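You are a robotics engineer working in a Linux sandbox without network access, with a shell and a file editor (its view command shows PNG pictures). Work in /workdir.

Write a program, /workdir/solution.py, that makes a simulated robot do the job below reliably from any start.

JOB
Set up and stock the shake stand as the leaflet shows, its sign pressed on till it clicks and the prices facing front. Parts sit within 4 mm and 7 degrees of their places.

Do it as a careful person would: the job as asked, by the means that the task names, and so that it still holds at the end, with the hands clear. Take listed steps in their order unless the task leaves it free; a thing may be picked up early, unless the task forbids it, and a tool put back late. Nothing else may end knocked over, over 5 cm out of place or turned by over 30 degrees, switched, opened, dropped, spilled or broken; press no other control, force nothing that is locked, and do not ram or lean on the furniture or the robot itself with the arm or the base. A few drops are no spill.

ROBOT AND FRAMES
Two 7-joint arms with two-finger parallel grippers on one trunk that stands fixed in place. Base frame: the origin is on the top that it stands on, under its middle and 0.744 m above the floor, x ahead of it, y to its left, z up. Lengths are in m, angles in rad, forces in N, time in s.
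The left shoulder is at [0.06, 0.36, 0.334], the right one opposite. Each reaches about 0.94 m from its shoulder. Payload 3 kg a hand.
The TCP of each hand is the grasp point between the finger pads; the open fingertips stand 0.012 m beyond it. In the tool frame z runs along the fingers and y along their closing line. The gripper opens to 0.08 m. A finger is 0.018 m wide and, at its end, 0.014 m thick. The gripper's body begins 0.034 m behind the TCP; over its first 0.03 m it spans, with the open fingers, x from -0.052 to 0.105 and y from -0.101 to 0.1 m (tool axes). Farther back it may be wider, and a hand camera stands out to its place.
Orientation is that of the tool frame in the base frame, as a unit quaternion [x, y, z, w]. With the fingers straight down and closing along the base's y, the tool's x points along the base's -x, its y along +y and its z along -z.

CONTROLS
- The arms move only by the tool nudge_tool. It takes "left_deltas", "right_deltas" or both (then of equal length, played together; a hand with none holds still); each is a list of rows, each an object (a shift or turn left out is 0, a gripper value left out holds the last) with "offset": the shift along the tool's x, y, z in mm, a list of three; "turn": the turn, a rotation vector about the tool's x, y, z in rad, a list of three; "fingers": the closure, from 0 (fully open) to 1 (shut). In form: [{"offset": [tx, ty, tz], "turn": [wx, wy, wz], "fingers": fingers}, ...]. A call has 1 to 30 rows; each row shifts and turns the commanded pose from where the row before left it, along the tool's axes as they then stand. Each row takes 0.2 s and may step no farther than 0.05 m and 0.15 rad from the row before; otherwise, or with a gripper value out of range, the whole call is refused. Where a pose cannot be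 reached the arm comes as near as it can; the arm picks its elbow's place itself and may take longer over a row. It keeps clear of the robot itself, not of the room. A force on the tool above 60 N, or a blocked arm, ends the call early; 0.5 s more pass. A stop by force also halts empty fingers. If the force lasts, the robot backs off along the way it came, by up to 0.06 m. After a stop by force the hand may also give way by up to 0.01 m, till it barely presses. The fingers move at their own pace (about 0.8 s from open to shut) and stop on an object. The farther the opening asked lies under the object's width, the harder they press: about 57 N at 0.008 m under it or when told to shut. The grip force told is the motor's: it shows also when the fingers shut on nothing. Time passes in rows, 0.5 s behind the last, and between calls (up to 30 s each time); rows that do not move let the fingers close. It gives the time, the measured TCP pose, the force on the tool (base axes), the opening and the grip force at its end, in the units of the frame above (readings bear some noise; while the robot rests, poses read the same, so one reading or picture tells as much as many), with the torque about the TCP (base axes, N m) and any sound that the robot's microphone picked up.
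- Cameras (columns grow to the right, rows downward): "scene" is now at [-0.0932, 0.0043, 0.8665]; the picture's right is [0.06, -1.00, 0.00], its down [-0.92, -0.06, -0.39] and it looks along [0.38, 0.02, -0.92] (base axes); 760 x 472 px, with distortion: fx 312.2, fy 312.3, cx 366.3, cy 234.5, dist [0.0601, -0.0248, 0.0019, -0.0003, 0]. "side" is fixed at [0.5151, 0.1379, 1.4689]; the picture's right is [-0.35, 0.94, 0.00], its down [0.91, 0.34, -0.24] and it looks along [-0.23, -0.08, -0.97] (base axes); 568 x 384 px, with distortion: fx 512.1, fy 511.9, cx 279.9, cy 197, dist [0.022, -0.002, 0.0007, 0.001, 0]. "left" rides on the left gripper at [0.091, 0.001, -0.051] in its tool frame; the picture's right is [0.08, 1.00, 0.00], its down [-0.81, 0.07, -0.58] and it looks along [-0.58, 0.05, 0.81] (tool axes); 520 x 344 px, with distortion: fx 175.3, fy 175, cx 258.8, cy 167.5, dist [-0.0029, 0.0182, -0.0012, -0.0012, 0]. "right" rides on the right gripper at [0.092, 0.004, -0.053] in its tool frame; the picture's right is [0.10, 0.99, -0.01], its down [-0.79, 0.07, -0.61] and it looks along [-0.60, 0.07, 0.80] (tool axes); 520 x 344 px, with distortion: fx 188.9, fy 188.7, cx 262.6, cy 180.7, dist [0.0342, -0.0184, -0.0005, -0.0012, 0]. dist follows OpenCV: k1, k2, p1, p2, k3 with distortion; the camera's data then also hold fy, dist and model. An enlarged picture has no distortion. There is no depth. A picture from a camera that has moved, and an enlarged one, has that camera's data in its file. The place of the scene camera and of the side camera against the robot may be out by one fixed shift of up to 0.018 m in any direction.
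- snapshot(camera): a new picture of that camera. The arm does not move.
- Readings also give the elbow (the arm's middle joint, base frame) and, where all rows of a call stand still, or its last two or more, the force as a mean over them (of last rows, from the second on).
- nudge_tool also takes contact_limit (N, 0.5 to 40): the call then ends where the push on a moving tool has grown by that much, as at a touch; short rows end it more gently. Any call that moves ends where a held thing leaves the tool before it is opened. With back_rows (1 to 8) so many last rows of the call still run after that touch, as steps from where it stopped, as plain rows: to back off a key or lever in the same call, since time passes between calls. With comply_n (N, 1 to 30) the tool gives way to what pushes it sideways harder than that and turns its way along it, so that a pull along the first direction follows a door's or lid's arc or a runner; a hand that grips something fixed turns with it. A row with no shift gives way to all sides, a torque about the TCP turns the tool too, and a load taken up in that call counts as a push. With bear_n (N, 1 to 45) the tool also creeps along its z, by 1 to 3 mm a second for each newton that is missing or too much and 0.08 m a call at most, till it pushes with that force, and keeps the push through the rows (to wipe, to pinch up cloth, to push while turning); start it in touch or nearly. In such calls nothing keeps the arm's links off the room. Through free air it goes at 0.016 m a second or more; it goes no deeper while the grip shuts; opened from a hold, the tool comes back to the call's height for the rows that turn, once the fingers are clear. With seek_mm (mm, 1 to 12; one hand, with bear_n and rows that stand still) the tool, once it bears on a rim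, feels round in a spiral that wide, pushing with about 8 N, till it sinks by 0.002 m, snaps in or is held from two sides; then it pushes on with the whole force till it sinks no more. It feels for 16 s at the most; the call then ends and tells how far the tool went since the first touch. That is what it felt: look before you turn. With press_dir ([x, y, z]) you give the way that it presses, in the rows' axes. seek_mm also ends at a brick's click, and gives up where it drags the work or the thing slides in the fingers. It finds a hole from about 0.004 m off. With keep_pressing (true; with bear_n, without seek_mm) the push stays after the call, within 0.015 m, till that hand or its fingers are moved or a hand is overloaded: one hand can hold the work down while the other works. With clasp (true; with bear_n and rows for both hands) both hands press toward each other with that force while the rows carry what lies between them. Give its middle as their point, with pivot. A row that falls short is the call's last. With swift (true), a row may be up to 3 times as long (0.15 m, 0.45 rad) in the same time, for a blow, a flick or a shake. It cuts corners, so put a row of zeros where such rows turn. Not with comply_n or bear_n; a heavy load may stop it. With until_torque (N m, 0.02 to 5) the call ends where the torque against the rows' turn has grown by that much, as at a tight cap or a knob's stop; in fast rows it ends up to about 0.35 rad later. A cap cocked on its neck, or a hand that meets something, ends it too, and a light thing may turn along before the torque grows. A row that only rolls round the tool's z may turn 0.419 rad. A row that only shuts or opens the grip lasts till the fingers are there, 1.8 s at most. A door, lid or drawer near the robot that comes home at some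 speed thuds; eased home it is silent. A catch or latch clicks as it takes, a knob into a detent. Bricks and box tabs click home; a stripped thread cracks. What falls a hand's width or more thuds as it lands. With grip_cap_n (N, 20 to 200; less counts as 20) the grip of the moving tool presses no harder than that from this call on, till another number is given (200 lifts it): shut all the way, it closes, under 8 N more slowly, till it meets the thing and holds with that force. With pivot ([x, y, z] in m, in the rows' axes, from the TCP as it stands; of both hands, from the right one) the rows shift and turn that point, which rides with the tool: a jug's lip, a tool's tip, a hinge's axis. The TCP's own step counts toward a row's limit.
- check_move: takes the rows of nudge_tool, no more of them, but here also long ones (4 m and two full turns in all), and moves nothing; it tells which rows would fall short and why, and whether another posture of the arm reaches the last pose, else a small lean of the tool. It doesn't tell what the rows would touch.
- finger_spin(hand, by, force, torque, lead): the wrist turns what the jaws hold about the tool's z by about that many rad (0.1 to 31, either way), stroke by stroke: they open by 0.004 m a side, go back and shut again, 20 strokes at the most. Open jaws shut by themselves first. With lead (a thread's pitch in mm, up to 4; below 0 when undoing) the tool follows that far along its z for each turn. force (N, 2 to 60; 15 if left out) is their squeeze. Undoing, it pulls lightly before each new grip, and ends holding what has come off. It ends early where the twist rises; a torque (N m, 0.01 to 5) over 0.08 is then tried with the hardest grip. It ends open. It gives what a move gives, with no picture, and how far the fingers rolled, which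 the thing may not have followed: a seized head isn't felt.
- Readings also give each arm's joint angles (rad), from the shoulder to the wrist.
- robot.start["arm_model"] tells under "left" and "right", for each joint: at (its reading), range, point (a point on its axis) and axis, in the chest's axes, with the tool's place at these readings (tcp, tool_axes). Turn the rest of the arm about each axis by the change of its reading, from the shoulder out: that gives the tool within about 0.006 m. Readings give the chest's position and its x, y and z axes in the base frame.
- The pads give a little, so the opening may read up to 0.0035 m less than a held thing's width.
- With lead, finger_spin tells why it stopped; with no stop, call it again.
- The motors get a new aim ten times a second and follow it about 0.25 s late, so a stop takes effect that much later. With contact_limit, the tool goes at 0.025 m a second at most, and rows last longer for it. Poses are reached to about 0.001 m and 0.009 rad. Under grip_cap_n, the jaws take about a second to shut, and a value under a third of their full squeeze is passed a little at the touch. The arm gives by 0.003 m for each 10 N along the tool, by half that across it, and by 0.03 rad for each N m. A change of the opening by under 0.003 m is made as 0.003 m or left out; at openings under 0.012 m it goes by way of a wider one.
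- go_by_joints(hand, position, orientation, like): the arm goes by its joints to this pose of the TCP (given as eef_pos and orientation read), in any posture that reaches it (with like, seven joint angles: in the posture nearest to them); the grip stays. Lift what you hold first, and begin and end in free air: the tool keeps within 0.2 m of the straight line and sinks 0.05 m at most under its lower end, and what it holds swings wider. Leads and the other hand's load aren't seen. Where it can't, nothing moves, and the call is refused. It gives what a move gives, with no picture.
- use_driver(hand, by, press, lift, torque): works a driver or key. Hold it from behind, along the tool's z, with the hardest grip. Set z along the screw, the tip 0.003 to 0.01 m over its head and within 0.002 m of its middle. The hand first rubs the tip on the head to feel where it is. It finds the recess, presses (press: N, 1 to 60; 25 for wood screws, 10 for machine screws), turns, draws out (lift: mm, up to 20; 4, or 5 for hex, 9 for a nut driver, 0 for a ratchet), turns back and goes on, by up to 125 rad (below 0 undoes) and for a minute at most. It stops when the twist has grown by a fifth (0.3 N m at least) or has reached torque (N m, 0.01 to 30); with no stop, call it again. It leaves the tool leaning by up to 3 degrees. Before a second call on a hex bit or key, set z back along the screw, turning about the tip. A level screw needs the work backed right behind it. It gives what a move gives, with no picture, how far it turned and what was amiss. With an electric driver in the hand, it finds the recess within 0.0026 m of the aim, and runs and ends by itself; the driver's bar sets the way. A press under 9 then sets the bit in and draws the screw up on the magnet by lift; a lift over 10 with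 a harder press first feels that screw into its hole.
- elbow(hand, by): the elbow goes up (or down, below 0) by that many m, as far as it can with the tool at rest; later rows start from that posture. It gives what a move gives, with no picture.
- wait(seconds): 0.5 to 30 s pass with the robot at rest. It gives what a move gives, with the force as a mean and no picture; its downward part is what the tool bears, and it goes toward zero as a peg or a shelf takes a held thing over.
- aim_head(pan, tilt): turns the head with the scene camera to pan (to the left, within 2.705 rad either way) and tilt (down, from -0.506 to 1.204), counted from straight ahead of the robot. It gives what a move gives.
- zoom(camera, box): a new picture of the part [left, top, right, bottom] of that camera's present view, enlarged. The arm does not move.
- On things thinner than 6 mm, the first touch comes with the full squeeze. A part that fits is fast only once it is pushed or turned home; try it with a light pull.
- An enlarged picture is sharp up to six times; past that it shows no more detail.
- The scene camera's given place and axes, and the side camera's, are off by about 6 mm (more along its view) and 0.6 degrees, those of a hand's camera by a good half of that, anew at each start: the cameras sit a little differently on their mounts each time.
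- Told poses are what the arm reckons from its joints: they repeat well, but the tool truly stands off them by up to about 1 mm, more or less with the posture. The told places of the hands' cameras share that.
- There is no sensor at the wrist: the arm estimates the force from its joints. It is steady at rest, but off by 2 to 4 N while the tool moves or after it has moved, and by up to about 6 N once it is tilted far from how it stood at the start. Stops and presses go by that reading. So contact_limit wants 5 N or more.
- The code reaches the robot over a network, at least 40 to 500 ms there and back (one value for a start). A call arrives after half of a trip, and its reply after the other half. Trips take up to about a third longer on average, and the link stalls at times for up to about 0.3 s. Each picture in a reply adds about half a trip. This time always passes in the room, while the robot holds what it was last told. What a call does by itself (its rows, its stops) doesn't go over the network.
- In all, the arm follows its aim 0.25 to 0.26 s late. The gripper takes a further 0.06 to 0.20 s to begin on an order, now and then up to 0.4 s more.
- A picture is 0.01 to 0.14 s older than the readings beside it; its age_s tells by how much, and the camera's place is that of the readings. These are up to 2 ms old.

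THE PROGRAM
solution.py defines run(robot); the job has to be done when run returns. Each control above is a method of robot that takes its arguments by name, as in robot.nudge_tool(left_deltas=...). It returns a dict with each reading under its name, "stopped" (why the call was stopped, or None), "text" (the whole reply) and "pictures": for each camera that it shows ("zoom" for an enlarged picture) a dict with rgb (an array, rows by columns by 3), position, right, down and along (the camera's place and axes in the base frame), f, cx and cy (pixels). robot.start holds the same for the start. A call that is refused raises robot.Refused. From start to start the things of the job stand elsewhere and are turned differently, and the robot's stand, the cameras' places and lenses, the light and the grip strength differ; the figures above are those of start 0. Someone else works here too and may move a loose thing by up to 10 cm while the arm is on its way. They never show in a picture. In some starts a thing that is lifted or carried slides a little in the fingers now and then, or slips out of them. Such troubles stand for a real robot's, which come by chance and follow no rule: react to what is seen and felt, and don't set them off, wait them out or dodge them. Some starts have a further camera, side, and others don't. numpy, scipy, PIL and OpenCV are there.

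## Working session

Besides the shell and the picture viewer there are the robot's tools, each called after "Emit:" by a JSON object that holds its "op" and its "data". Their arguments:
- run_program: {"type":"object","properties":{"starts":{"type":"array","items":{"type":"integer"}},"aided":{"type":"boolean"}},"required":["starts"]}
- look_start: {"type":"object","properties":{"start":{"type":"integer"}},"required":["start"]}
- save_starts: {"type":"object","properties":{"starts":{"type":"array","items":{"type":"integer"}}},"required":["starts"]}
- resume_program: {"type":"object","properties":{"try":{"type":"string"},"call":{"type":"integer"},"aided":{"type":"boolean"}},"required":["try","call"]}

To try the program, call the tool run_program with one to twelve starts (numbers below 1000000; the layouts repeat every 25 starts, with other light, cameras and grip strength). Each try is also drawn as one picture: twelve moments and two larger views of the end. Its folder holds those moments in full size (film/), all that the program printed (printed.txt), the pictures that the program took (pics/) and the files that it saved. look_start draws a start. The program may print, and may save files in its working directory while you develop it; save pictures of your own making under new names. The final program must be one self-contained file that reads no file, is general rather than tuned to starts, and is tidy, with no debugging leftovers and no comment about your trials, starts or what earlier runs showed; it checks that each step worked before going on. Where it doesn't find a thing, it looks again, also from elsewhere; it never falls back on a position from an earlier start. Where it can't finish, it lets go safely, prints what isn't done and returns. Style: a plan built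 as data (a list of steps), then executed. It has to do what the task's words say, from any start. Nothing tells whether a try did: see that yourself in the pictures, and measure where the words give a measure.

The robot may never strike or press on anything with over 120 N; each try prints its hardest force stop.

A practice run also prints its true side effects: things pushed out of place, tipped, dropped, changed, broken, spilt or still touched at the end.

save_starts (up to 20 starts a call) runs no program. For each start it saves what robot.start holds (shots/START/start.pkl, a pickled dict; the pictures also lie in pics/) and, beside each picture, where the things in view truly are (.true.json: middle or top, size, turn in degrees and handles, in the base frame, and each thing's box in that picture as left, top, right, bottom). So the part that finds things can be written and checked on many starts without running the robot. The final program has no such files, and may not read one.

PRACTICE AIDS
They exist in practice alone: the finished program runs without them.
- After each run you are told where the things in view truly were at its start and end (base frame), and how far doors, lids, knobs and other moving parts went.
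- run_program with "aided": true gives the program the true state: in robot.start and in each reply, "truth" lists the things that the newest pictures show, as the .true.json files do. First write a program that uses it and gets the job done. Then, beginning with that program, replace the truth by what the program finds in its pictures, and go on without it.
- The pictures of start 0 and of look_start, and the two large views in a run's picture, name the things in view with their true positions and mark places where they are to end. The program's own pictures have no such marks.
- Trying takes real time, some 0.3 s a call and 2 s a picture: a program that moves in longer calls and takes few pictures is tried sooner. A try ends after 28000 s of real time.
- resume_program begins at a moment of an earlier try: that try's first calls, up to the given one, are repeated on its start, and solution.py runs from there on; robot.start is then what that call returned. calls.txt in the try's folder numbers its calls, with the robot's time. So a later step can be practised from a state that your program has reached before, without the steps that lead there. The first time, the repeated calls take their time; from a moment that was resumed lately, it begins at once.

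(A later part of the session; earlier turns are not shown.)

```bash
cd /workdir && cut -c1-210 runs/022_start1/log.txt | grep -v fit_base | head -90
```

```text
[2|0|1] carry_out ===== find the parts and read the leaflet
[19|24|32] hunt -> leaflet [('0.68', 604.0, -178.0), ('0.41', 451.0, -1.0), ('0.35', 358.0, -42.0)]
[19|24|37] hunt -> rack [('0.50', 286.0, 434.0), ('0.33', 297.0, 494.0)]
[19|24|39] hunt -> bottle [('0.88', 376.0, -29.0), ('0.65', 312.0, -98.0), ('0.64', 304.0, -189.0), ('0.61', 154.0, -58.0), ('0.48', 170.0, -274.0), ('0.46', 168.0, 59.0), ('0.38', 622.0, -577.0), ('0.32', 185.
[19|24|42] hunt -> base [('0.67', 379.0, 144.0), ('0.43', 387.0, 88.0)]
[27|45|60]    ODD POSTURE left [0.096, 0.14, 0.079, 2.311, 0.501, 1.23, 0.091] [-0.094, 0.066, 0.602, 2.452, 0.161, 0.947, -2.744] [0.037, 0.058, 0.473, 2.454, 0.173, 0.948, -2.752]
[42|74|81]    ODD POSTURE left [0.909, 0.346, 0.415, 1.553, -0.585, 2.14, 0.058] [-0.145, 0.023, 0.208, 1.826, -0.292, 1.72, 0.029] [0.049, 0.019, 0.012, 1.829, -0.291, 1.717, 0.028]
[63|113|107] calibrate -> 0.9937440895025769 -0.0012586337203782973 {'left': ([0.2, -0.1, -0.6], [-3.7, -3.4, 3.7]), 'right': ([3.9, -6.2, 4.6], [5.7, -4.0, -4.2])}
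[66|118|111] read_leaflet -> 0.99 [[63.0, 49.0, 43.0], [119.0, 69.0, 89.0], [134.0, 117.0, 52.0]] [0, 1, 2, 0, 1, 2]
[66|118|115] hunt -> rack [('0.51', 286.0, 432.0), ('0.42', 282.0, 416.0)]
[73|132|125]   measure rack [17, 18] True 0.67/0.48 moved [-6.0, 4.2, 0.0] [0.0, 0.0, -0.1] TRUE [18.1, -0.3, 0.3] yaw -0.0 tilt 0
[73|132|126] stocked_share -> 0.53
[73|132|126] stocked_share -> 0.62
[73|132|126] stocked_share -> 0.62
[73|132|127]   measure rack [17, 18] True 0.77/0.33 moved [-6.0, 0.0, 0.0] [0.0, 0.0, -0.0] TRUE [-12.1, 0.3, 0.3] yaw -0.0 tilt 0
[73|132|127]   measure panel [17, 18] True 0.92/0.83 moved [-10.6, 0.4, -0.1] [3.3, -0.0, 0.1] TRUE [-1.8, -0.2, 1.0] yaw -0.1 tilt 3
[73|132|127]   measure sign [17, 18] False 0.70/0.19 moved [-0.4, 5.9, 0.2] [5.4, -0.0, 0.1] TRUE [-12.1, -0.0, 0.5] yaw -0.0 tilt 0
[73|132|127]   measure divider [17, 18] True 0.86/0.76 moved [0.3, 2.5, -0.3] [-8.2, -0.0, -0.2] TRUE [-1.4, 6.3, 2.0] yaw 0.2 tilt 0
[73|132|127]   measure divider [17, 18] True 0.70/0.63 moved [-0.5, 1.1, -1.4] [-6.5, 0.0, 0.0] TRUE [1.3, 6.2, 2.8] yaw -0.0 tilt 0
[73|132|127]   measure ticket [17, 18] False 0.49/0.15 moved [0.5, -0.3, -0.1] [0.2, -0.0, 0.1] TRUE [-11.9, -1.1, 0.4] yaw -0.0 tilt 0
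[73|132|127]   measure ticket [17, 18] False 0.51/0.28 moved [-0.2, 1.3, -0.1] [-2.2, 0.0, 0.2] TRUE [-11.7, -0.3, 0.4] yaw -0.0 tilt 0
[73|132|127]   measure ticket [17, 18] True 0.64/0.32 moved [1.8, -1.4, -0.2] [-1.5, 0.0, -0.0] TRUE [-13.0, 0.4, 0.6] yaw 0.0 tilt 0
[73|132|129] hunt -> bottle [('0.71', 374.0, -30.0), ('0.64', 301.0, -188.0), ('0.62', 307.0, -102.0), ('0.56', 156.0, -57.0), ('0.47', 168.0, 52.0), ('0.46', 166.0, -276.0), ('0.38', 608.0, -572.0), ('0.32', 3
[73|132|130] name_flavours -> (2, ([370.0, -30.0, -2.0], 0), [0.43, 0.23, -0.6]) (0, ([309.0, -103.0, -2.0], 0), [-0.11, -0.43, -0.41]) (0, ([301.0, -190.0, -2.0], 0), [-0.1, -0.43, -0.41]) (1, ([156.0, 55.0, -
[73|132|130] carry_out ===== stand the back panel in the base
[73|132|132] next_move -> left panel None cost 1.45 grip 0.20 direct
[76|146|138]   measure panel [19] True 0.94/0.91 moved [-1.1, -0.3, 0.3] [-0.0, 0.0, -0.1] TRUE [-0.7, 0.1, 0.7] yaw 0.0 tilt 3
[81|154|146] take -> 0.003 0.0030 26.0
[86|161|157]   measure panel [20] True 0.90/0.90 moved [-0.6, -0.7, 0.3] [0.0, -0.3, -0.1] TRUE [0.3, 0.3, 1.0] yaw 0.3 tilt 0
[87|161|158]   measure base [21] True 0.96/0.95 moved [1.1, -0.3, 0.0] [0.0, 0.0, -0.1] TRUE [-1.4, 1.6, 0.4] yaw 0.6 tilt 0
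[89|166|165]    ! nudge_tool stopped in row 10 (left hand): touch None
[89|166|165] lower -> True left [-0.4, -0.1, 1.4] open 0.003 F [0.8, -0.2, -1.5]
[92|170|168]   measure panel [22] False 0.82/0.16 moved [-0.4, 0.7, 1.1] [0.0, 0.0, -0.0] TRUE [-2.0, 1.3, 0.4] yaw 0.6 tilt 0
[99|180|177]   measure panel [23, 24] True 0.96/0.90 moved [-1.3, 0.7, 1.1] [-0.2, -0.0, -0.0] TRUE [-0.7, 0.3, -0.7] yaw 0.6 tilt 0
[99|180|177] carry_out ===== see how the panel stands
[105|189|188]   measure base [25, 26] True 0.93/0.75 moved [-0.8, -0.5, 0.0] [0.0, 0.0, -0.1] TRUE [-0.6, 2.1, 0.4] yaw 0.6 tilt 0
[105|189|188]   measure panel [25, 26] True 0.95/0.89 moved [0.9, 0.3, 0.1] [-0.0, -0.0, 0.0] TRUE [-0.8, 0.5, -0.7] yaw 0.6 tilt 0
[105|189|188] carry_out ===== press the sign on till it clicks
[105|189|190] next_move -> left sign None cost 0.80 grip 0.05 direct
[110|198|196]   measure sign [27] False 0.68/0.06 moved [-1.5, 1.1, 0.0] [-0.1, 0.0, -0.1] TRUE [-12.1, -0.0, 0.5] yaw -0.0 tilt 0
[110|198|196] PRINT press the sign on till it clicks: the sign is no longer where it was
[127|224|214] hunt -> base [('0.59', 387.0, 142.0), ('0.44', 401.0, 126.0)]
[130|229|220] hunt -> rack [('0.56', 286.0, 432.0), ('0.43', 297.0, 484.0)]
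[136|239|227]   measure rack [33, 34] True 0.81/0.33 moved [-21.9, -4.5, 0.0] [0.0, 0.0, 0.6] TRUE [9.4, 0.7, 0.3] yaw -0.1 tilt 0
[136|239|227]   measure rack [33, 34] True 0.87/0.78 moved [-2.7, 0.0, 0.0] [0.0, 0.0, -0.0] TRUE [12.1, 0.7, 0.3] yaw -0.1 tilt 0
[136|239|227]   measure sign [33, 34] False 0.73/0.24 moved [0.9, 3.2, -1.0] [3.1, -0.0, 0.0] TRUE [12.1, 0.3, 0.5] yaw -0.1 tilt 0
[136|239|227]   measure divider [33, 34] False 0.10/0.04 moved [-0.3, -0.0, -0.0] [0.4, 0.0, 0.1] TRUE [-0.7, -17.7, -1.5] yaw 0.1 tilt 0
[136|239|228]   measure divider [33, 34] False 0.48/0.38 moved [-1.6, 1.3, 0.2] [-4.2, -0.0, -0.0] TRUE [1.3, -17.8, 0.1] yaw -0.1 tilt 0
[136|239|228]   measure ticket [33, 34] True 0.68/0.44 moved [-2.1, 0.2, -0.0] [0.7, -0.0, -0.2] TRUE [14.3, -0.5, 0.4] yaw 0.1 tilt 0
[136|239|228]   measure ticket [33, 34] False 0.48/0.31 moved [0.7, -0.2, 0.0] [1.0, -0.0, -0.3] TRUE [12.4, 0.0, 0.4] yaw -0.1 tilt 0
[136|239|228]   measure ticket [33, 34] True 0.61/0.44 moved [0.2, 0.1, -0.1] [0.4, -0.0, 0.0] TRUE [10.8, 0.7, 0.8] yaw -0.1 tilt 0
[136|239|229] hunt -> bottle [('0.72', 373.0, -30.0), ('0.65', 302.0, -189.0), ('0.63', 306.0, -102.0), ('0.59', 156.0, -55.0), ('0.47', 168.0, 52.0), ('0.46', 167.0, -276.0), ('0.38', 608.0, -572.0), ('0.31', 
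[136|239|230] name_flavours -> (2, ([370.0, -30.0, -2.0], 0), [0.42, 0.23, -0.59]) (0, ([309.0, -103.0, -2.0], 0), [-0.11, -0.41, -0.38]) (0, ([301.0, -190.0, -2.0], 0), [-0.11, -0.44, -0.42]) (2, ([147.0, -57.
[136|239|231] next_move -> left sign None cost 0.81 grip 0.05 direct
[137|239|234]    ODD POSTURE left [-0.093, -0.251, -0.159, 2.402, -0.112, 1.473, -0.927] [-0.14, -0.089, -0.013, 2.582, 1.21, 0.58, -1.098] [-0.021, -0.091, -0.136, 2.581, 1.199, 0.574, -1.093]
[140|250|236]   measure sign [35] True 0.69/0.37 moved [1.3, -2.5, -0.1] [-3.9, 0.0, -0.2] TRUE [10.8, 0.8, 0.7] yaw 0.1 tilt 0
[145|259|243] take -> 0.0039 0.0040 26.0
[146|259|244]    REFUSED go_by_joints was refused: it found no way there; nothing moved left [-0.239, 0.122, 0.192, 2.716, 2.555, -0.384, -1.3] [-0.015, -0.163, 0.224, 2.644, 1.436, 0.275, -1.228]
[152|266|253]   measure sign [36] False 0.79/0.24 moved [0.2, -0.2, -0.4] [0.0, -0.0, -0.1] TRUE [-10.2, 0.1, 1.0] yaw 0.3 tilt 0
[152|266|253] measure_hold HOLD
[157|273|262]   measure sign [38] True 0.92/0.92 moved [-11.0, 0.6, 0.0] [-0.0, -0.0, -0.2] TRUE [0.9, -0.4, 1.9] yaw 0.5 tilt 0
[157|273|262]   measure sign [37, 38] True 0.97/0.93 moved [0.4, -0.8, 0.3] [0.2, -0.1, -0.1] TRUE [0.5, 0.5, 1.7] yaw 0.6 tilt 0
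[162|281|271]   measure base [39] True 0.91/0.73 moved [0.8, -0.6, 0.0] [0.0, 0.0, -0.1] TRUE [-1.2, 1.8, 0.4] yaw 0.6 tilt 0
[164|286|277]    ! nudge_tool stopped in row 6 (left hand): touch None
[165|287|278] lower -> True left [-0.1, 0.5, 2.1] open 0.0039 F [-0.2, 0.7, 4.9]
[166|289|281]    ! nudge_tool  snap
[169|294|284]   measure sign [40] True 0.69/0.71 moved [1.1, -3.9, -0.6] [1.8, 0.0, -0.1] TRUE [-1.1, 0.5, 2.5] yaw 0.7 tilt 2
[176|305|295]   measure sign [41, 42] True 0.98/0.98 moved [-0.8, 0.2, 1.3] [0.2, 0.0, 0.1] TRUE [-0.3, 0.3, 1.1] yaw 0.6 tilt 2
[176|305|295] next_move -> left sign None cost 0.13 grip 0.00 direct
[179|309|298]   measure sign [43] True 0.82/0.82 moved [-0.3, -0.5, 0.3] [0.0, 0.0, -0.1] TRUE [-0.1, 0.8, 0.8] yaw 0.6 tilt 2
[184|320|307] take -> 0.0039 0.0040 26.1
[187|322|310]   measure sign [44] True 0.98/0.97 moved [-0.6, -0.4, -0.4] [0.1, -0.1, -0.2] TRUE [-0.1, 0.4, 2.2] yaw -0.2 tilt 0
[188|322|311]   measure base [45] True 0.96/0.96 moved [-0.6, -0.0, 0.0] [0.0, 0.0, -0.1] TRUE [-0.6, 1.8, 0.4] yaw 0.7 tilt 0
[189|325|315]    ! nudge_tool stopped in row 6 (left hand): touch None
[189|325|315] lower -> False left [-0.5, -0.7, 34.4] open 0.0039 F [0.2, 1.0, -1.3]
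[191|327|318]   measure sign [46] True 0.99/0.98 moved [-0.3, -0.1, 0.1] [0.0, 0.0, -0.1] TRUE [0.4, 0.3, 1.8] yaw 0.4 tilt 1
[191|327|318] measure_hold HOLD
[196|335|329]   measure sign [48] True 0.94/0.89 moved [0.3, 0.8, 0.3] [0.0, -0.0, -0.1] TRUE [0.2, -0.5, 1.6] yaw 0.4 tilt 1
[196|335|329]   measure sign [47, 48] True 0.95/0.84 moved [0.0, -0.8, 0.3] [0.1, -0.1, -0.0] TRUE [0.2, 0.4, 1.3] yaw 0.4 tilt 1
[200|342|339]   measure base [49] True 0.95/0.90 moved [0.1, -0.0, 0.0] [0.0, 0.0, 0.0] TRUE [-0.7, 1.8, 0.4] yaw 0.6 tilt 0
[201|345|343]    ! nudge_tool stopped in row 6 (left hand): touch None
[201|345|343] lower -> False left [0.3, 0.3, 34.9] open 0.0039 F [0.6, 0.3, -0.2]
[203|347|346]   measure sign [50] True 0.99/0.98 moved [-0.3, 0.0, -0.4] [0.0, 0.1, 0.0] TRUE [-0.1, 0.5, 1.4] yaw -0.1 tilt 1
[204|347|346]   measure base [51] True 0.95/0.91 moved [0.1, -0.1, 0.0] [0.0, 0.0, 0.0] TRUE [-0.8, 1.9, 0.4] yaw 0.6 tilt 0
[206|353|353]    ! nudge_tool stopped in row 6 (left hand): touch None
[206|353|353] lower -> True left [-0.1, 0.2, 0.7] open 0.0039 F [-0.7, -0.1, 1.0]
[212|364|369]   measure sign [52] True 0.98/0.98 moved [-0.1, 0.2, -0.0] [-0.0, 0.1, 0.0] TRUE [-0.1, 0.7, 2.1] yaw 0.3 tilt 1
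[213|364|369]   measure base [53] True 0.91/0.77 moved [0.1, 0.1, 0.0] [0.0, 0.0, -0.0] TRUE [-1.0, 1.8, 0.4] yaw 0.7 tilt 0
[214|368|373]    ! nudge_tool stopped in row 6 (left hand): touch None
[214|368|373] lower -> False left [-0.1, 0.3, 34.3] open 0.0039 F [0.0, 0.3, -0.4]
```

```bash
cd /workdir && for s in 3 106; do cut -c1-170 runs/022_start$s/log.txt | grep "rack\|stocked\|panel\|calib" | head -14; done
```

```text
[19|24|33] hunt -> rack [('0.63', 328.0, 385.0), ('0.43', 324.0, 441.0)]
[67|118|106] calibrate -> 0.9861262817772526 -0.009381839359154466 {'left': ([0.3, -2.4, 2.3], [1.8, -2.8, 3.7]), 'right': ([-0.8, -0.6, 4.7], [-3.6, 1.1, -0.4])}
[71|125|116] hunt -> rack [('0.62', 328.0, 392.0), ('0.41', 329.0, 345.0)]
[78|140|126]   measure rack [17, 18] True 0.85/0.60 moved [8.9, -3.2, 0.0] [0.0, 0.0, -1.1] TRUE [-18.5, -0.2, 0.5] yaw -0.2 tilt 0
[78|140|127] stocked_share -> 0.57
[78|140|128] stocked_share -> 0.53
[78|140|128] stocked_share -> 0.57
[92|161|148] hunt -> rack [('0.64', 329.0, 389.0), ('0.44', 326.0, 449.0)]
[98|175|157]   measure rack [23, 24] True 0.79/0.39 moved [4.3, -4.3, 0.0] [0.0, 0.0, 0.1] TRUE [-16.9, -0.1, 0.5] yaw -0.1 tilt 0
[98|175|158] stocked_share -> 0.53
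[98|175|159] stocked_share -> 0.52
[98|175|159] stocked_share -> 0.53
[113|199|189] hunt -> rack [('0.66', 329.0, 389.0), ('0.46', 327.0, 437.0)]
[119|217|201]   measure rack [29, 30] True 0.66/0.57 moved [6.9, -3.7, 0.0] [0.0, 0.0, -0.0] TRUE [-18.9, -0.4, 0.5] yaw -0.1 tilt 0
[19|26|38] hunt -> rack [('0.73', 353.0, 427.0), ('0.52', 331.0, 481.0)]
[66|128|114] calibrate -> 0.9989915993619837 -0.008652756957424264 {'left': ([3.8, 4.0, 2.1], [1.1, -0.4, -2.7]), 'right': ([-3.8, 0.5, -2.4], [-2.5, 4.0, -10.5])}
[69|134|121] hunt -> rack [('0.73', 353.0, 436.0), ('0.54', 334.0, 480.0)]
[76|150|131]   measure rack [17, 18] True 0.82/0.59 moved [7.2, 6.4, 0.0] [0.0, 0.0, -0.9] TRUE [-16.7, 0.4, 0.7] yaw -0.3 tilt 0
[76|150|131] stocked_share -> 0.65
[76|150|132] stocked_share -> 0.70
[76|150|132] stocked_share -> 0.70
[76|150|133]   measure rack [17, 18] True 0.78/0.48 moved [-0.0, -0.0, 0.0] [0.0, 0.0, -0.0] TRUE [16.8, -0.3, 0.7] yaw -0.3 tilt 0
[76|150|133]   measure panel [17, 18] False 0.32/0.21 moved [0.2, 1.4, -0.1] [7.9, -0.0, 0.5] TRUE [16.5, -106.3, 0.7] yaw -0.3 tilt 3
[76|150|136] carry_out ===== stand the back panel in the base
[76|150|138] next_move -> right panel None cost 1.33 grip 0.20 direct
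[82|171|149]   measure panel [19] False 0.50/0.48 moved [1.7, 0.4, 0.1] [1.1, -0.0, 0.3] TRUE [16.5, -106.3, 0.7] yaw -0.3 tilt 3
[82|171|149] PRINT stand the back panel in the base: the panel is no longer where it was
[100|199|171] hunt -> rack [('0.73', 353.0, 436.0), ('0.51', 334.0, 486.0)]
```

```bash
cd /workdir && ls && wc -l src/*.py dev/*.py && cat mk && cat src/10_geometry.py src/20_arm.py src/30_solids.py
```

```text
dev
log.txt
mk
mont.py
pics
runs
shots
show.py
solution.py
src
start0
swings.txt
v
    91 src/10_geometry.py
   122 src/20_arm.py
   130 src/30_solids.py
   125 src/40_views.py
   124 src/45_things.py
   140 src/47_fit.py
   100 src/48_find.py
   100 src/50_rig.py
   177 src/60_motion.py
   178 src/65_scene.py
   250 src/67_survey.py
   140 src/70_grasps.py
   143 src/80_handling.py
   171 src/90_plan.py
    93 dev/a1.py
    72 dev/a2.py
    11 dev/col1.py
    18 dev/e1.py
    39 dev/e2.py
    42 dev/e3.py
    41 dev/e4.py
     8 dev/e5.py
    13 dev/e6.py
    32 dev/e7.py
    31 dev/e8.py
    12 dev/e9.py
     6 dev/ed.py
    10 dev/ev.py
    51 dev/fitbase.py
    11 dev/gaps.py
    78 dev/hooks.py
    24 dev/layouts.py
    26 dev/ld.py
    59 dev/lib0.py
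    34 dev/lib1.py
     6 dev/off.py
    25 dev/study.py
    35 dev/t1.py
     7 dev/t10.py
    22 dev/t11.py
    16 dev/t12.py
    16 dev/t13.py
     6 dev/t14.py
    11 dev/t2.py
     7 dev/t3.py
    23 dev/t4.py
    14 dev/t5.py
     4 dev/t6.py
    10 dev/t7.py
    23 dev/t8.py
    23 dev/t9.py
    43 dev/tools.py
  2993 total
#!/bin/sh
cd /workdir && cat src/*.py dev/hooks.py "$@" > solution.py && python -m py_compile solution.py && rm -rf __pycache__
import itertools
from contextlib import suppress
from dataclasses import dataclass, field, replace
from functools import cached_property

import cv2
import numpy as np
from scipy import ndimage
from scipy.optimize import linear_sum_assignment
from scipy.spatial.transform import Rotation

MM = 0.001
UP = np.array([0.0, 0.0, 1.0])
HANDS = ("left", "right")


class Trouble(Exception):
    """A step did not work out; the message says why."""


class Missing(Trouble):
    """A thing is not where it was last seen."""


class NoWay(Trouble):
    """An arm cannot get to where it is wanted."""


# ---------------------------------------------------------------------------
# Poses (4 x 4 matrices)
# ---------------------------------------------------------------------------

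def shift(x=0.0, y=0.0, z=0.0):
    pose = np.eye(4)
    pose[:3, 3] = x, y, z
    return pose


def turn(x=0.0, y=0.0, z=0.0):
    pose = np.eye(4)
    pose[:3, :3] = cv2.Rodrigues(np.array([x, y, z], float))[0]
    return pose


def inverse(pose):
    out = np.eye(4)
    out[:3, :3] = pose[:3, :3].T
    out[:3, 3] = -pose[:3, :3].T @ pose[:3, 3]
    return out


def apply(pose, points):
    return np.asarray(points, float) @ pose[:3, :3].T + pose[:3, 3]


def carried_points(poses, points):
    """The points as each of many poses carries them."""
    return points @ np.swapaxes(poses[:, :3, :3], 1, 2) + poses[:, None, :3, 3]


def rotation_vector(pose):
    return Rotation.from_matrix(pose[:3, :3]).as_rotvec()


def small_motion(values):
    """The pose of a shift (first three values) and a rotation vector."""
    return shift(*values[:3]) @ turn(*values[3:6])


def yaw_of(pose):
    return float(np.arctan2(pose[1, 0], pose[0, 0]))


def gap_between(a, b):
    """Distance and angle from pose a to pose b."""
    step = inverse(a) @ b
    return np.linalg.norm(step[:3, 3]), np.linalg.norm(rotation_vector(step))


def blend(a, b, share):
    pose = a @ turn(*(rotation_vector(inverse(a) @ b) * share))
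    pose[:3, 3] = a[:3, 3] + (b[:3, 3] - a[:3, 3]) * share
    return pose


def unit(vector):
    vector = np.asarray(vector, float)
    return vector / np.maximum(np.linalg.norm(vector, axis=-1, keepdims=True), 1e-12)


FINGERS_DOWN = turn(y=np.pi)


# ---------------------------------------------------------------------------
# Arm kinematics
# ---------------------------------------------------------------------------

LINK_A = (0, 0, 0, 0.0825, -0.0825, 0, 0.088)
LINK_D = (0, 0, 0.316, 0, 0.384, 0, 0)
LINK_TWIST = np.pi / 2 * np.array([0, -1, 1, 1, -1, 1, 1])
JOINT_SIGN = np.array([1, 1, 1, -1, 1, -1, 1])
JOINT_ZERO = np.array([0, 0, 0, 0, 0, np.pi, np.pi / 4])
LAST_LINK_TO_TOOL = shift(z=0.207) @ turn(z=0.75 * np.pi)

# Balls that cover the links: link number, middle in the link's frame, radius (mm).
LINK_BALLS = np.array([
    (1, 0, -72, 0, 57), (1, 0, -30, 0, 60), (1, 0, -25, -70, 60),
    (2, 0, 0, 30, 60), (2, 0, 0, 72, 57), (2, 0, -70, 30, 60), (2, 0, -120, 0, 60),
    (2, 0, -170, 0, 60), (3, 0, 0, -100, 60), (3, 20, 20, -55, 55), (3, 82, 60, 0, 55),
    (3, 82, 20, 0, 55), (4, 0, 0, 20, 55), (4, 0, 0, 60, 55), (4, -60, 50, 20, 55),
    (4, -82, 95, 0, 58), (5, 0, 0, -255, 57), (5, 0, 0, -220, 57), (5, 0, 45, -180, 48),
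    (5, 0, 75, -140, 33), (5, 0, 85, -105, 32), (5, 0, 88, -70, 34), (5, 0, 85, -40, 42),
    (5, 0, 80, 0, 52), (5, 0, 45, 0, 50), (6, 0, 0, 5, 50), (6, 45, 10, 0, 48),
    (6, 88, 35, 0, 50), (6, 88, -10, 0, 47), (7, 0, 0, 62, 47), (7, 38, 38, 80, 25),
    (7, 52, 52, 84, 20)], float)


class Arm:
    """Kinematics of one arm. Joint angles are counted as the robot reads them."""

    def __init__(self, hand, start):
        model = start["arm_model"][hand]
        self.hand = hand
        self.low, self.high = np.array(model["range"]).T
        self.shoulder = np.add(start["chest position"], model["point"][0])
        self.mirror = np.diag([1.0, np.sign(model["axis"][0][2]), 1.0, 1.0])
        self.root = shift(*self.shoulder) @ self.mirror
        self.tip = LAST_LINK_TO_TOOL @ self.mirror

    def frames(self, joints):
        """Frames of the seven links and of the tool: (postures, 8, 4, 4)."""
        angles = np.atleast_2d(joints) * JOINT_SIGN + JOINT_ZERO
        cos, sin = np.cos(angles), np.sin(angles)
        cos_t, sin_t = np.cos(LINK_TWIST), np.sin(LINK_TWIST)
        steps = np.zeros(angles.shape + (4, 4))
        steps[..., 0, 0], steps[..., 0, 1], steps[..., 0, 3] = cos, -sin, LINK_A
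        steps[..., 1, 0], steps[..., 1, 1] = sin * cos_t, cos * cos_t
        steps[..., 2, 0], steps[..., 2, 1] = sin * sin_t, cos * sin_t
        steps[..., 1, 2], steps[..., 1, 3] = -sin_t, -sin_t * LINK_D
        steps[..., 2, 2], steps[..., 2, 3] = cos_t, cos_t * LINK_D
        steps[..., 3, 3] = 1
        frames = np.empty((len(angles), 8, 4, 4))
        frame = self.root
        for link in range(7):
            frame = frames[:, link] = frame @ steps[:, link]
        frames[:, 7] = frame @ self.tip
        return frames

    def tool(self, joints):
        return self.frames(joints)[0, 7]

    @staticmethod
    def balls(frames):
        """Middles of LINK_BALLS for each posture."""
        own = frames[:, LINK_BALLS[:, 0].astype(int) - 1]
        return np.einsum("nbij,bj->nbi", own[..., :3, :3], LINK_BALLS[:, 1:4] * MM) + own[..., :3, 3]

    def slack(self, joints):
        """How far the tightest joint is from the end of its range."""
        return np.minimum(joints - self.low, self.high - joints).min(axis=-1)

    def postures(self, pose, count=96):
        """Postures that reach the pose, solved in closed form for many last-joint angles."""
        last = np.linalg.inv(self.root) @ pose @ np.linalg.inv(self.tip)
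        q7 = np.tile(np.linspace(self.low[6], self.high[6], count) + JOINT_ZERO[6], 2)
        branch = np.repeat([1.0, -1.0], count)
        x6 = np.outer(np.cos(q7), last[:3, 0]) - np.outer(np.sin(q7), last[:3, 1])
        y6 = np.broadcast_to(-last[:3, 2], x6.shape)
        wrist = last[:3, 3] - LINK_A[6] * x6
        a, upper, fore = LINK_A[3], LINK_D[2], LINK_D[4]
        long_a, long_b = np.hypot(a, upper), np.hypot(a, fore)
        with np.errstate(invalid="ignore"):
            inner = np.arccos((long_a ** 2 + long_b ** 2 - (wrist ** 2).sum(1)) / (2 * long_a * long_b))
            bend = np.pi + np.arctan2(a, upper) + np.arctan2(a, fore) - inner
            along = fore + upper * np.cos(bend) + a * np.sin(bend)
            on_x, on_y = (wrist * x6).sum(1), (wrist * y6).sum(1)
            q6 = np.arctan2(on_x, on_y) + branch * np.arccos(along / np.hypot(on_x, on_y))
        q6 = (q6 + 1) % (2 * np.pi) - 1
        z5 = np.sin(q6)[:, None] * x6 + np.cos(q6)[:, None] * y6
        x5 = np.cos(q6)[:, None] * x6 - np.sin(q6)[:, None] * y6
        across = a * np.cos(bend) - upper * np.sin(bend) - a
        x4 = (wrist - along[:, None] * z5) / across[:, None]
        q5 = np.arctan2((np.cross(x4, x5) * z5).sum(1), (x4 * x5).sum(1))
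        z3 = np.cos(bend)[:, None] * z5 - np.sin(bend)[:, None] * x4
        x3 = np.sin(bend)[:, None] * z5 + np.cos(bend)[:, None] * x4
        y3 = np.cross(z3, x3)
        found = []
        for side in (1, -1):
            q1 = np.arctan2(side * z3[:, 1], side * z3[:, 0])
            q2 = side * np.arccos(np.clip(z3[:, 2], -1, 1))
            q3 = np.arctan2(side * y3[:, 2], -side * x3[:, 2])
            found.append(np.stack([q1, q2, q3, -bend, q5, q6, q7], axis=1))
        joints = (np.concatenate(found) - JOINT_ZERO) * JOINT_SIGN
        joints = joints[np.isfinite(joints).all(axis=1)]
        return joints[self.slack(joints) > 0]

    def follow(self, joints, pose):
        """The postures at a nearby pose that the least joint motion leads to, and which got there."""
        joints = np.array(np.atleast_2d(joints), float)
        for _ in range(8):
            frames = self.frames(joints)
            tool = frames[:, 7]
            twist = 0.5 * np.cross(tool[:, :3, :3], pose[:3, :3], axis=-2).sum(axis=-1)
            error = np.concatenate([pose[:3, 3] - tool[:, :3, 3], twist], axis=1)
            if np.abs(error).max() < 2e-4:
                break
            axes = frames[:, :7, :3, 2] * JOINT_SIGN[:, None] * self.mirror[1, 1]
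            arms = tool[:, None, :3, 3] - frames[:, :7, :3, 3]
            columns = np.concatenate([np.cross(axes, arms), axes], axis=2)
            gram = columns.transpose(0, 2, 1) @ columns + 1e-5 * np.eye(6)
            step = (columns @ np.linalg.solve(gram, error[..., None]))[..., 0]
            joints += step / np.maximum(1, np.abs(step).max(axis=1, keepdims=True) / 0.25)
        return joints, np.abs(error).max(axis=1) < 1e-3


# ---------------------------------------------------------------------------
# Solids, and the shapes of the robot's body and hands
# ---------------------------------------------------------------------------

@dataclass
class Solid:
    """A box, or a cylinder about its z axis, given by its middle and half sizes."""
    pose: np.ndarray
    half: np.ndarray
    round: bool = False

    def placed(self, pose, scale=1.0):
        own = self.pose.copy()
        own[:3, 3] *= scale
        return Solid(pose @ own, self.half * scale, self.round)

    def grown(self, margin):
        return Solid(self.pose, self.half + margin, self.round)

    def points(self, spacing=0.025):
        """Points spread over the solid."""
        xs, ys, zs = (np.linspace(-h, h, int(2 * h / spacing) + 2) for h in self.half)
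        if self.round:
            ring = np.linspace(0, 2 * np.pi, 10, endpoint=False)
            grid = [(self.half[0] * np.cos(a), self.half[0] * np.sin(a), z) for a in ring for z in zs]
        else:
            grid = list(itertools.product(xs, ys, zs))
        return apply(self.pose, grid)


def box(xs, ys, zs):
    """A box from its spans in mm."""
    spans = np.array([xs, ys, zs], float) * MM
    return Solid(shift(*spans.mean(axis=1)), np.ptp(spans, axis=1) / 2)


def drum(radius, zs, x=0, y=0):
    """An upright cylinder from its measures in mm."""
    solid = box((x - radius, x + radius), (y - radius, y + radius), zs)
    solid.round = True
    return solid


class Obstacles:
    """Many solids, stacked for fast queries."""

    def __init__(self, solids):
        self.axes = np.array([s.pose[:3, :3] for s in solids], np.float32).reshape(-1, 3, 3)
        self.offsets = np.array([s.pose[:3, 3] @ s.pose[:3, :3] for s in solids], np.float32).reshape(-1, 3)
        self.half = np.array([s.half for s in solids], np.float32).reshape(-1, 3)
        self.round = np.array([s.round for s in solids], bool)

    def local(self, points):
        flat = np.asarray(points, np.float32).reshape(-1, 3)
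        return [flat @ self.axes[:, :, k].T - self.offsets[:, k] for k in range(3)]

    def distance(self, points):
        """Signed distance from each point to the nearest solid."""
        x, y, z = self.local(points)
        x[:, self.round] = np.hypot(x[:, self.round], y[:, self.round])
        y[:, self.round] = 0
        x, y, z = (np.abs(v) - self.half[:, k] for k, v in enumerate((x, y, z)))
        outside = np.sqrt(sum(np.maximum(v, 0) ** 2 for v in (x, y, z)))
        inside = np.minimum(np.maximum(np.maximum(x, y), z), 0)
        return (outside + inside).min(axis=1, initial=9.0).reshape(np.shape(points)[:-1])

    def hide(self, eye, points, depth=0.0):
        """Which points the solids, taken smaller by depth all round, hide from the eye."""
        ends, origin = self.local(points), self.local(eye)
        ways = [end - o for end, o in zip(ends, origin)]
        half = self.half - depth
        enter, leave = np.zeros_like(ways[0]), np.ones_like(ways[0])
        for k in range(3):
            way = np.where(np.abs(ways[k]) < 1e-9, 1e-9, ways[k])
            a, b = (-half[:, k] - origin[k]) / way, (half[:, k] - origin[k]) / way
            enter, leave = np.maximum(enter, np.minimum(a, b)), np.minimum(leave, np.maximum(a, b))
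        square = np.maximum(ways[0] ** 2 + ways[1] ** 2, 1e-12)
        nearest = -(origin[0] * ways[0] + origin[1] * ways[1]) / square
        spread = nearest ** 2 - (origin[0] ** 2 + origin[1] ** 2 - half[:, 0] ** 2) / square
        spread = np.sqrt(np.maximum(spread, 0))
        enter = np.where(self.round, np.maximum(enter, nearest - spread), enter)
        leave = np.where(self.round, np.minimum(leave, nearest + spread), leave)
        return (leave > enter).any(axis=1)


def ball_grid(xs, ys, zs, radius):
    return [(x, y, z, radius) for x in xs for y in ys for z in zs]


# Balls (x, y, z, radius) in the tool frame: the gripper's body, the block on it and its camera.
HAND_BALLS = MM * np.array(
    ball_grid([0], np.linspace(-83, 83, 9), [-53, -71, -90], 20)
    + ball_grid([-14, 14], np.linspace(-96, 96, 13), [-39], 5)
    + ball_grid([-48], [-12, 0, 12], [-49, -63, -77], 5) + ball_grid([-34], [-9, 9], [-52], 7)
    + [(92, 0, -66, 22), (66, 0, -78, 10), (45, 0, -86, 12)], float)

FINGER_SWEEP = MM * np.array(ball_grid([0], np.linspace(-45, 45, 7), [0], 12)
                             + ball_grid([0], np.linspace(-55, 55, 7), [-22], 12), float)

HAND_SOLIDS = [box((-20, 20), (-102, 102), (-106, -34)), box((-52, -28), (-16, 16), (-81, -45))]
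CAMERA_SOLIDS = [box((74, 110), (-18, 18), (-84, -48)), box((20, 80), (-7, 7), (-98, -66))]


def finger_balls(opening):
    finger = np.array(ball_grid([-7, 0, 7], [2, 12], [10, 3, -4], 2)
                      + ball_grid([-5, 5], [17], [-14], 5) + ball_grid([-4, 4], [19], [-27], 7), float) * MM
    finger[:, 1] += opening / 2
    return np.concatenate([finger, finger * [1, -1, 1, 1]])


def finger_solids(opening):
    gap = opening / 2 / MM
    return [box(xs, (side * (gap + near), side * (gap + far)), zs) for side in (-1, 1)
            for xs, near, far, zs in (((-9, 9), 0, 15, (-6, 12)), ((-10, 10), 8, 21, (-14, -6)),
                                      ((-11, 11), 12, 27, (-34, -14)))]


def feet_solids(arms):
    foot = (drum(75, (0, 45)), drum(60, (0, 260)),
            box((-155, -10), (-95, 95), (0, 45)), box((-140, 0), (-65, 65), (0, 140)))
    return [solid.placed(shift(*arm.shoulder[:2])) for arm in arms for solid in foot]


def trunk_solids(arms):
    """The head's pole and the feet of the arms."""
    lean = shift(z=0.1) @ turn(y=-0.23)
    return [drum(60, (0, 60)), box((-130, 62), (-25, 25), (50, 112)), drum(25, (0, 850)).placed(lean),
            *feet_solids(arms)]
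```

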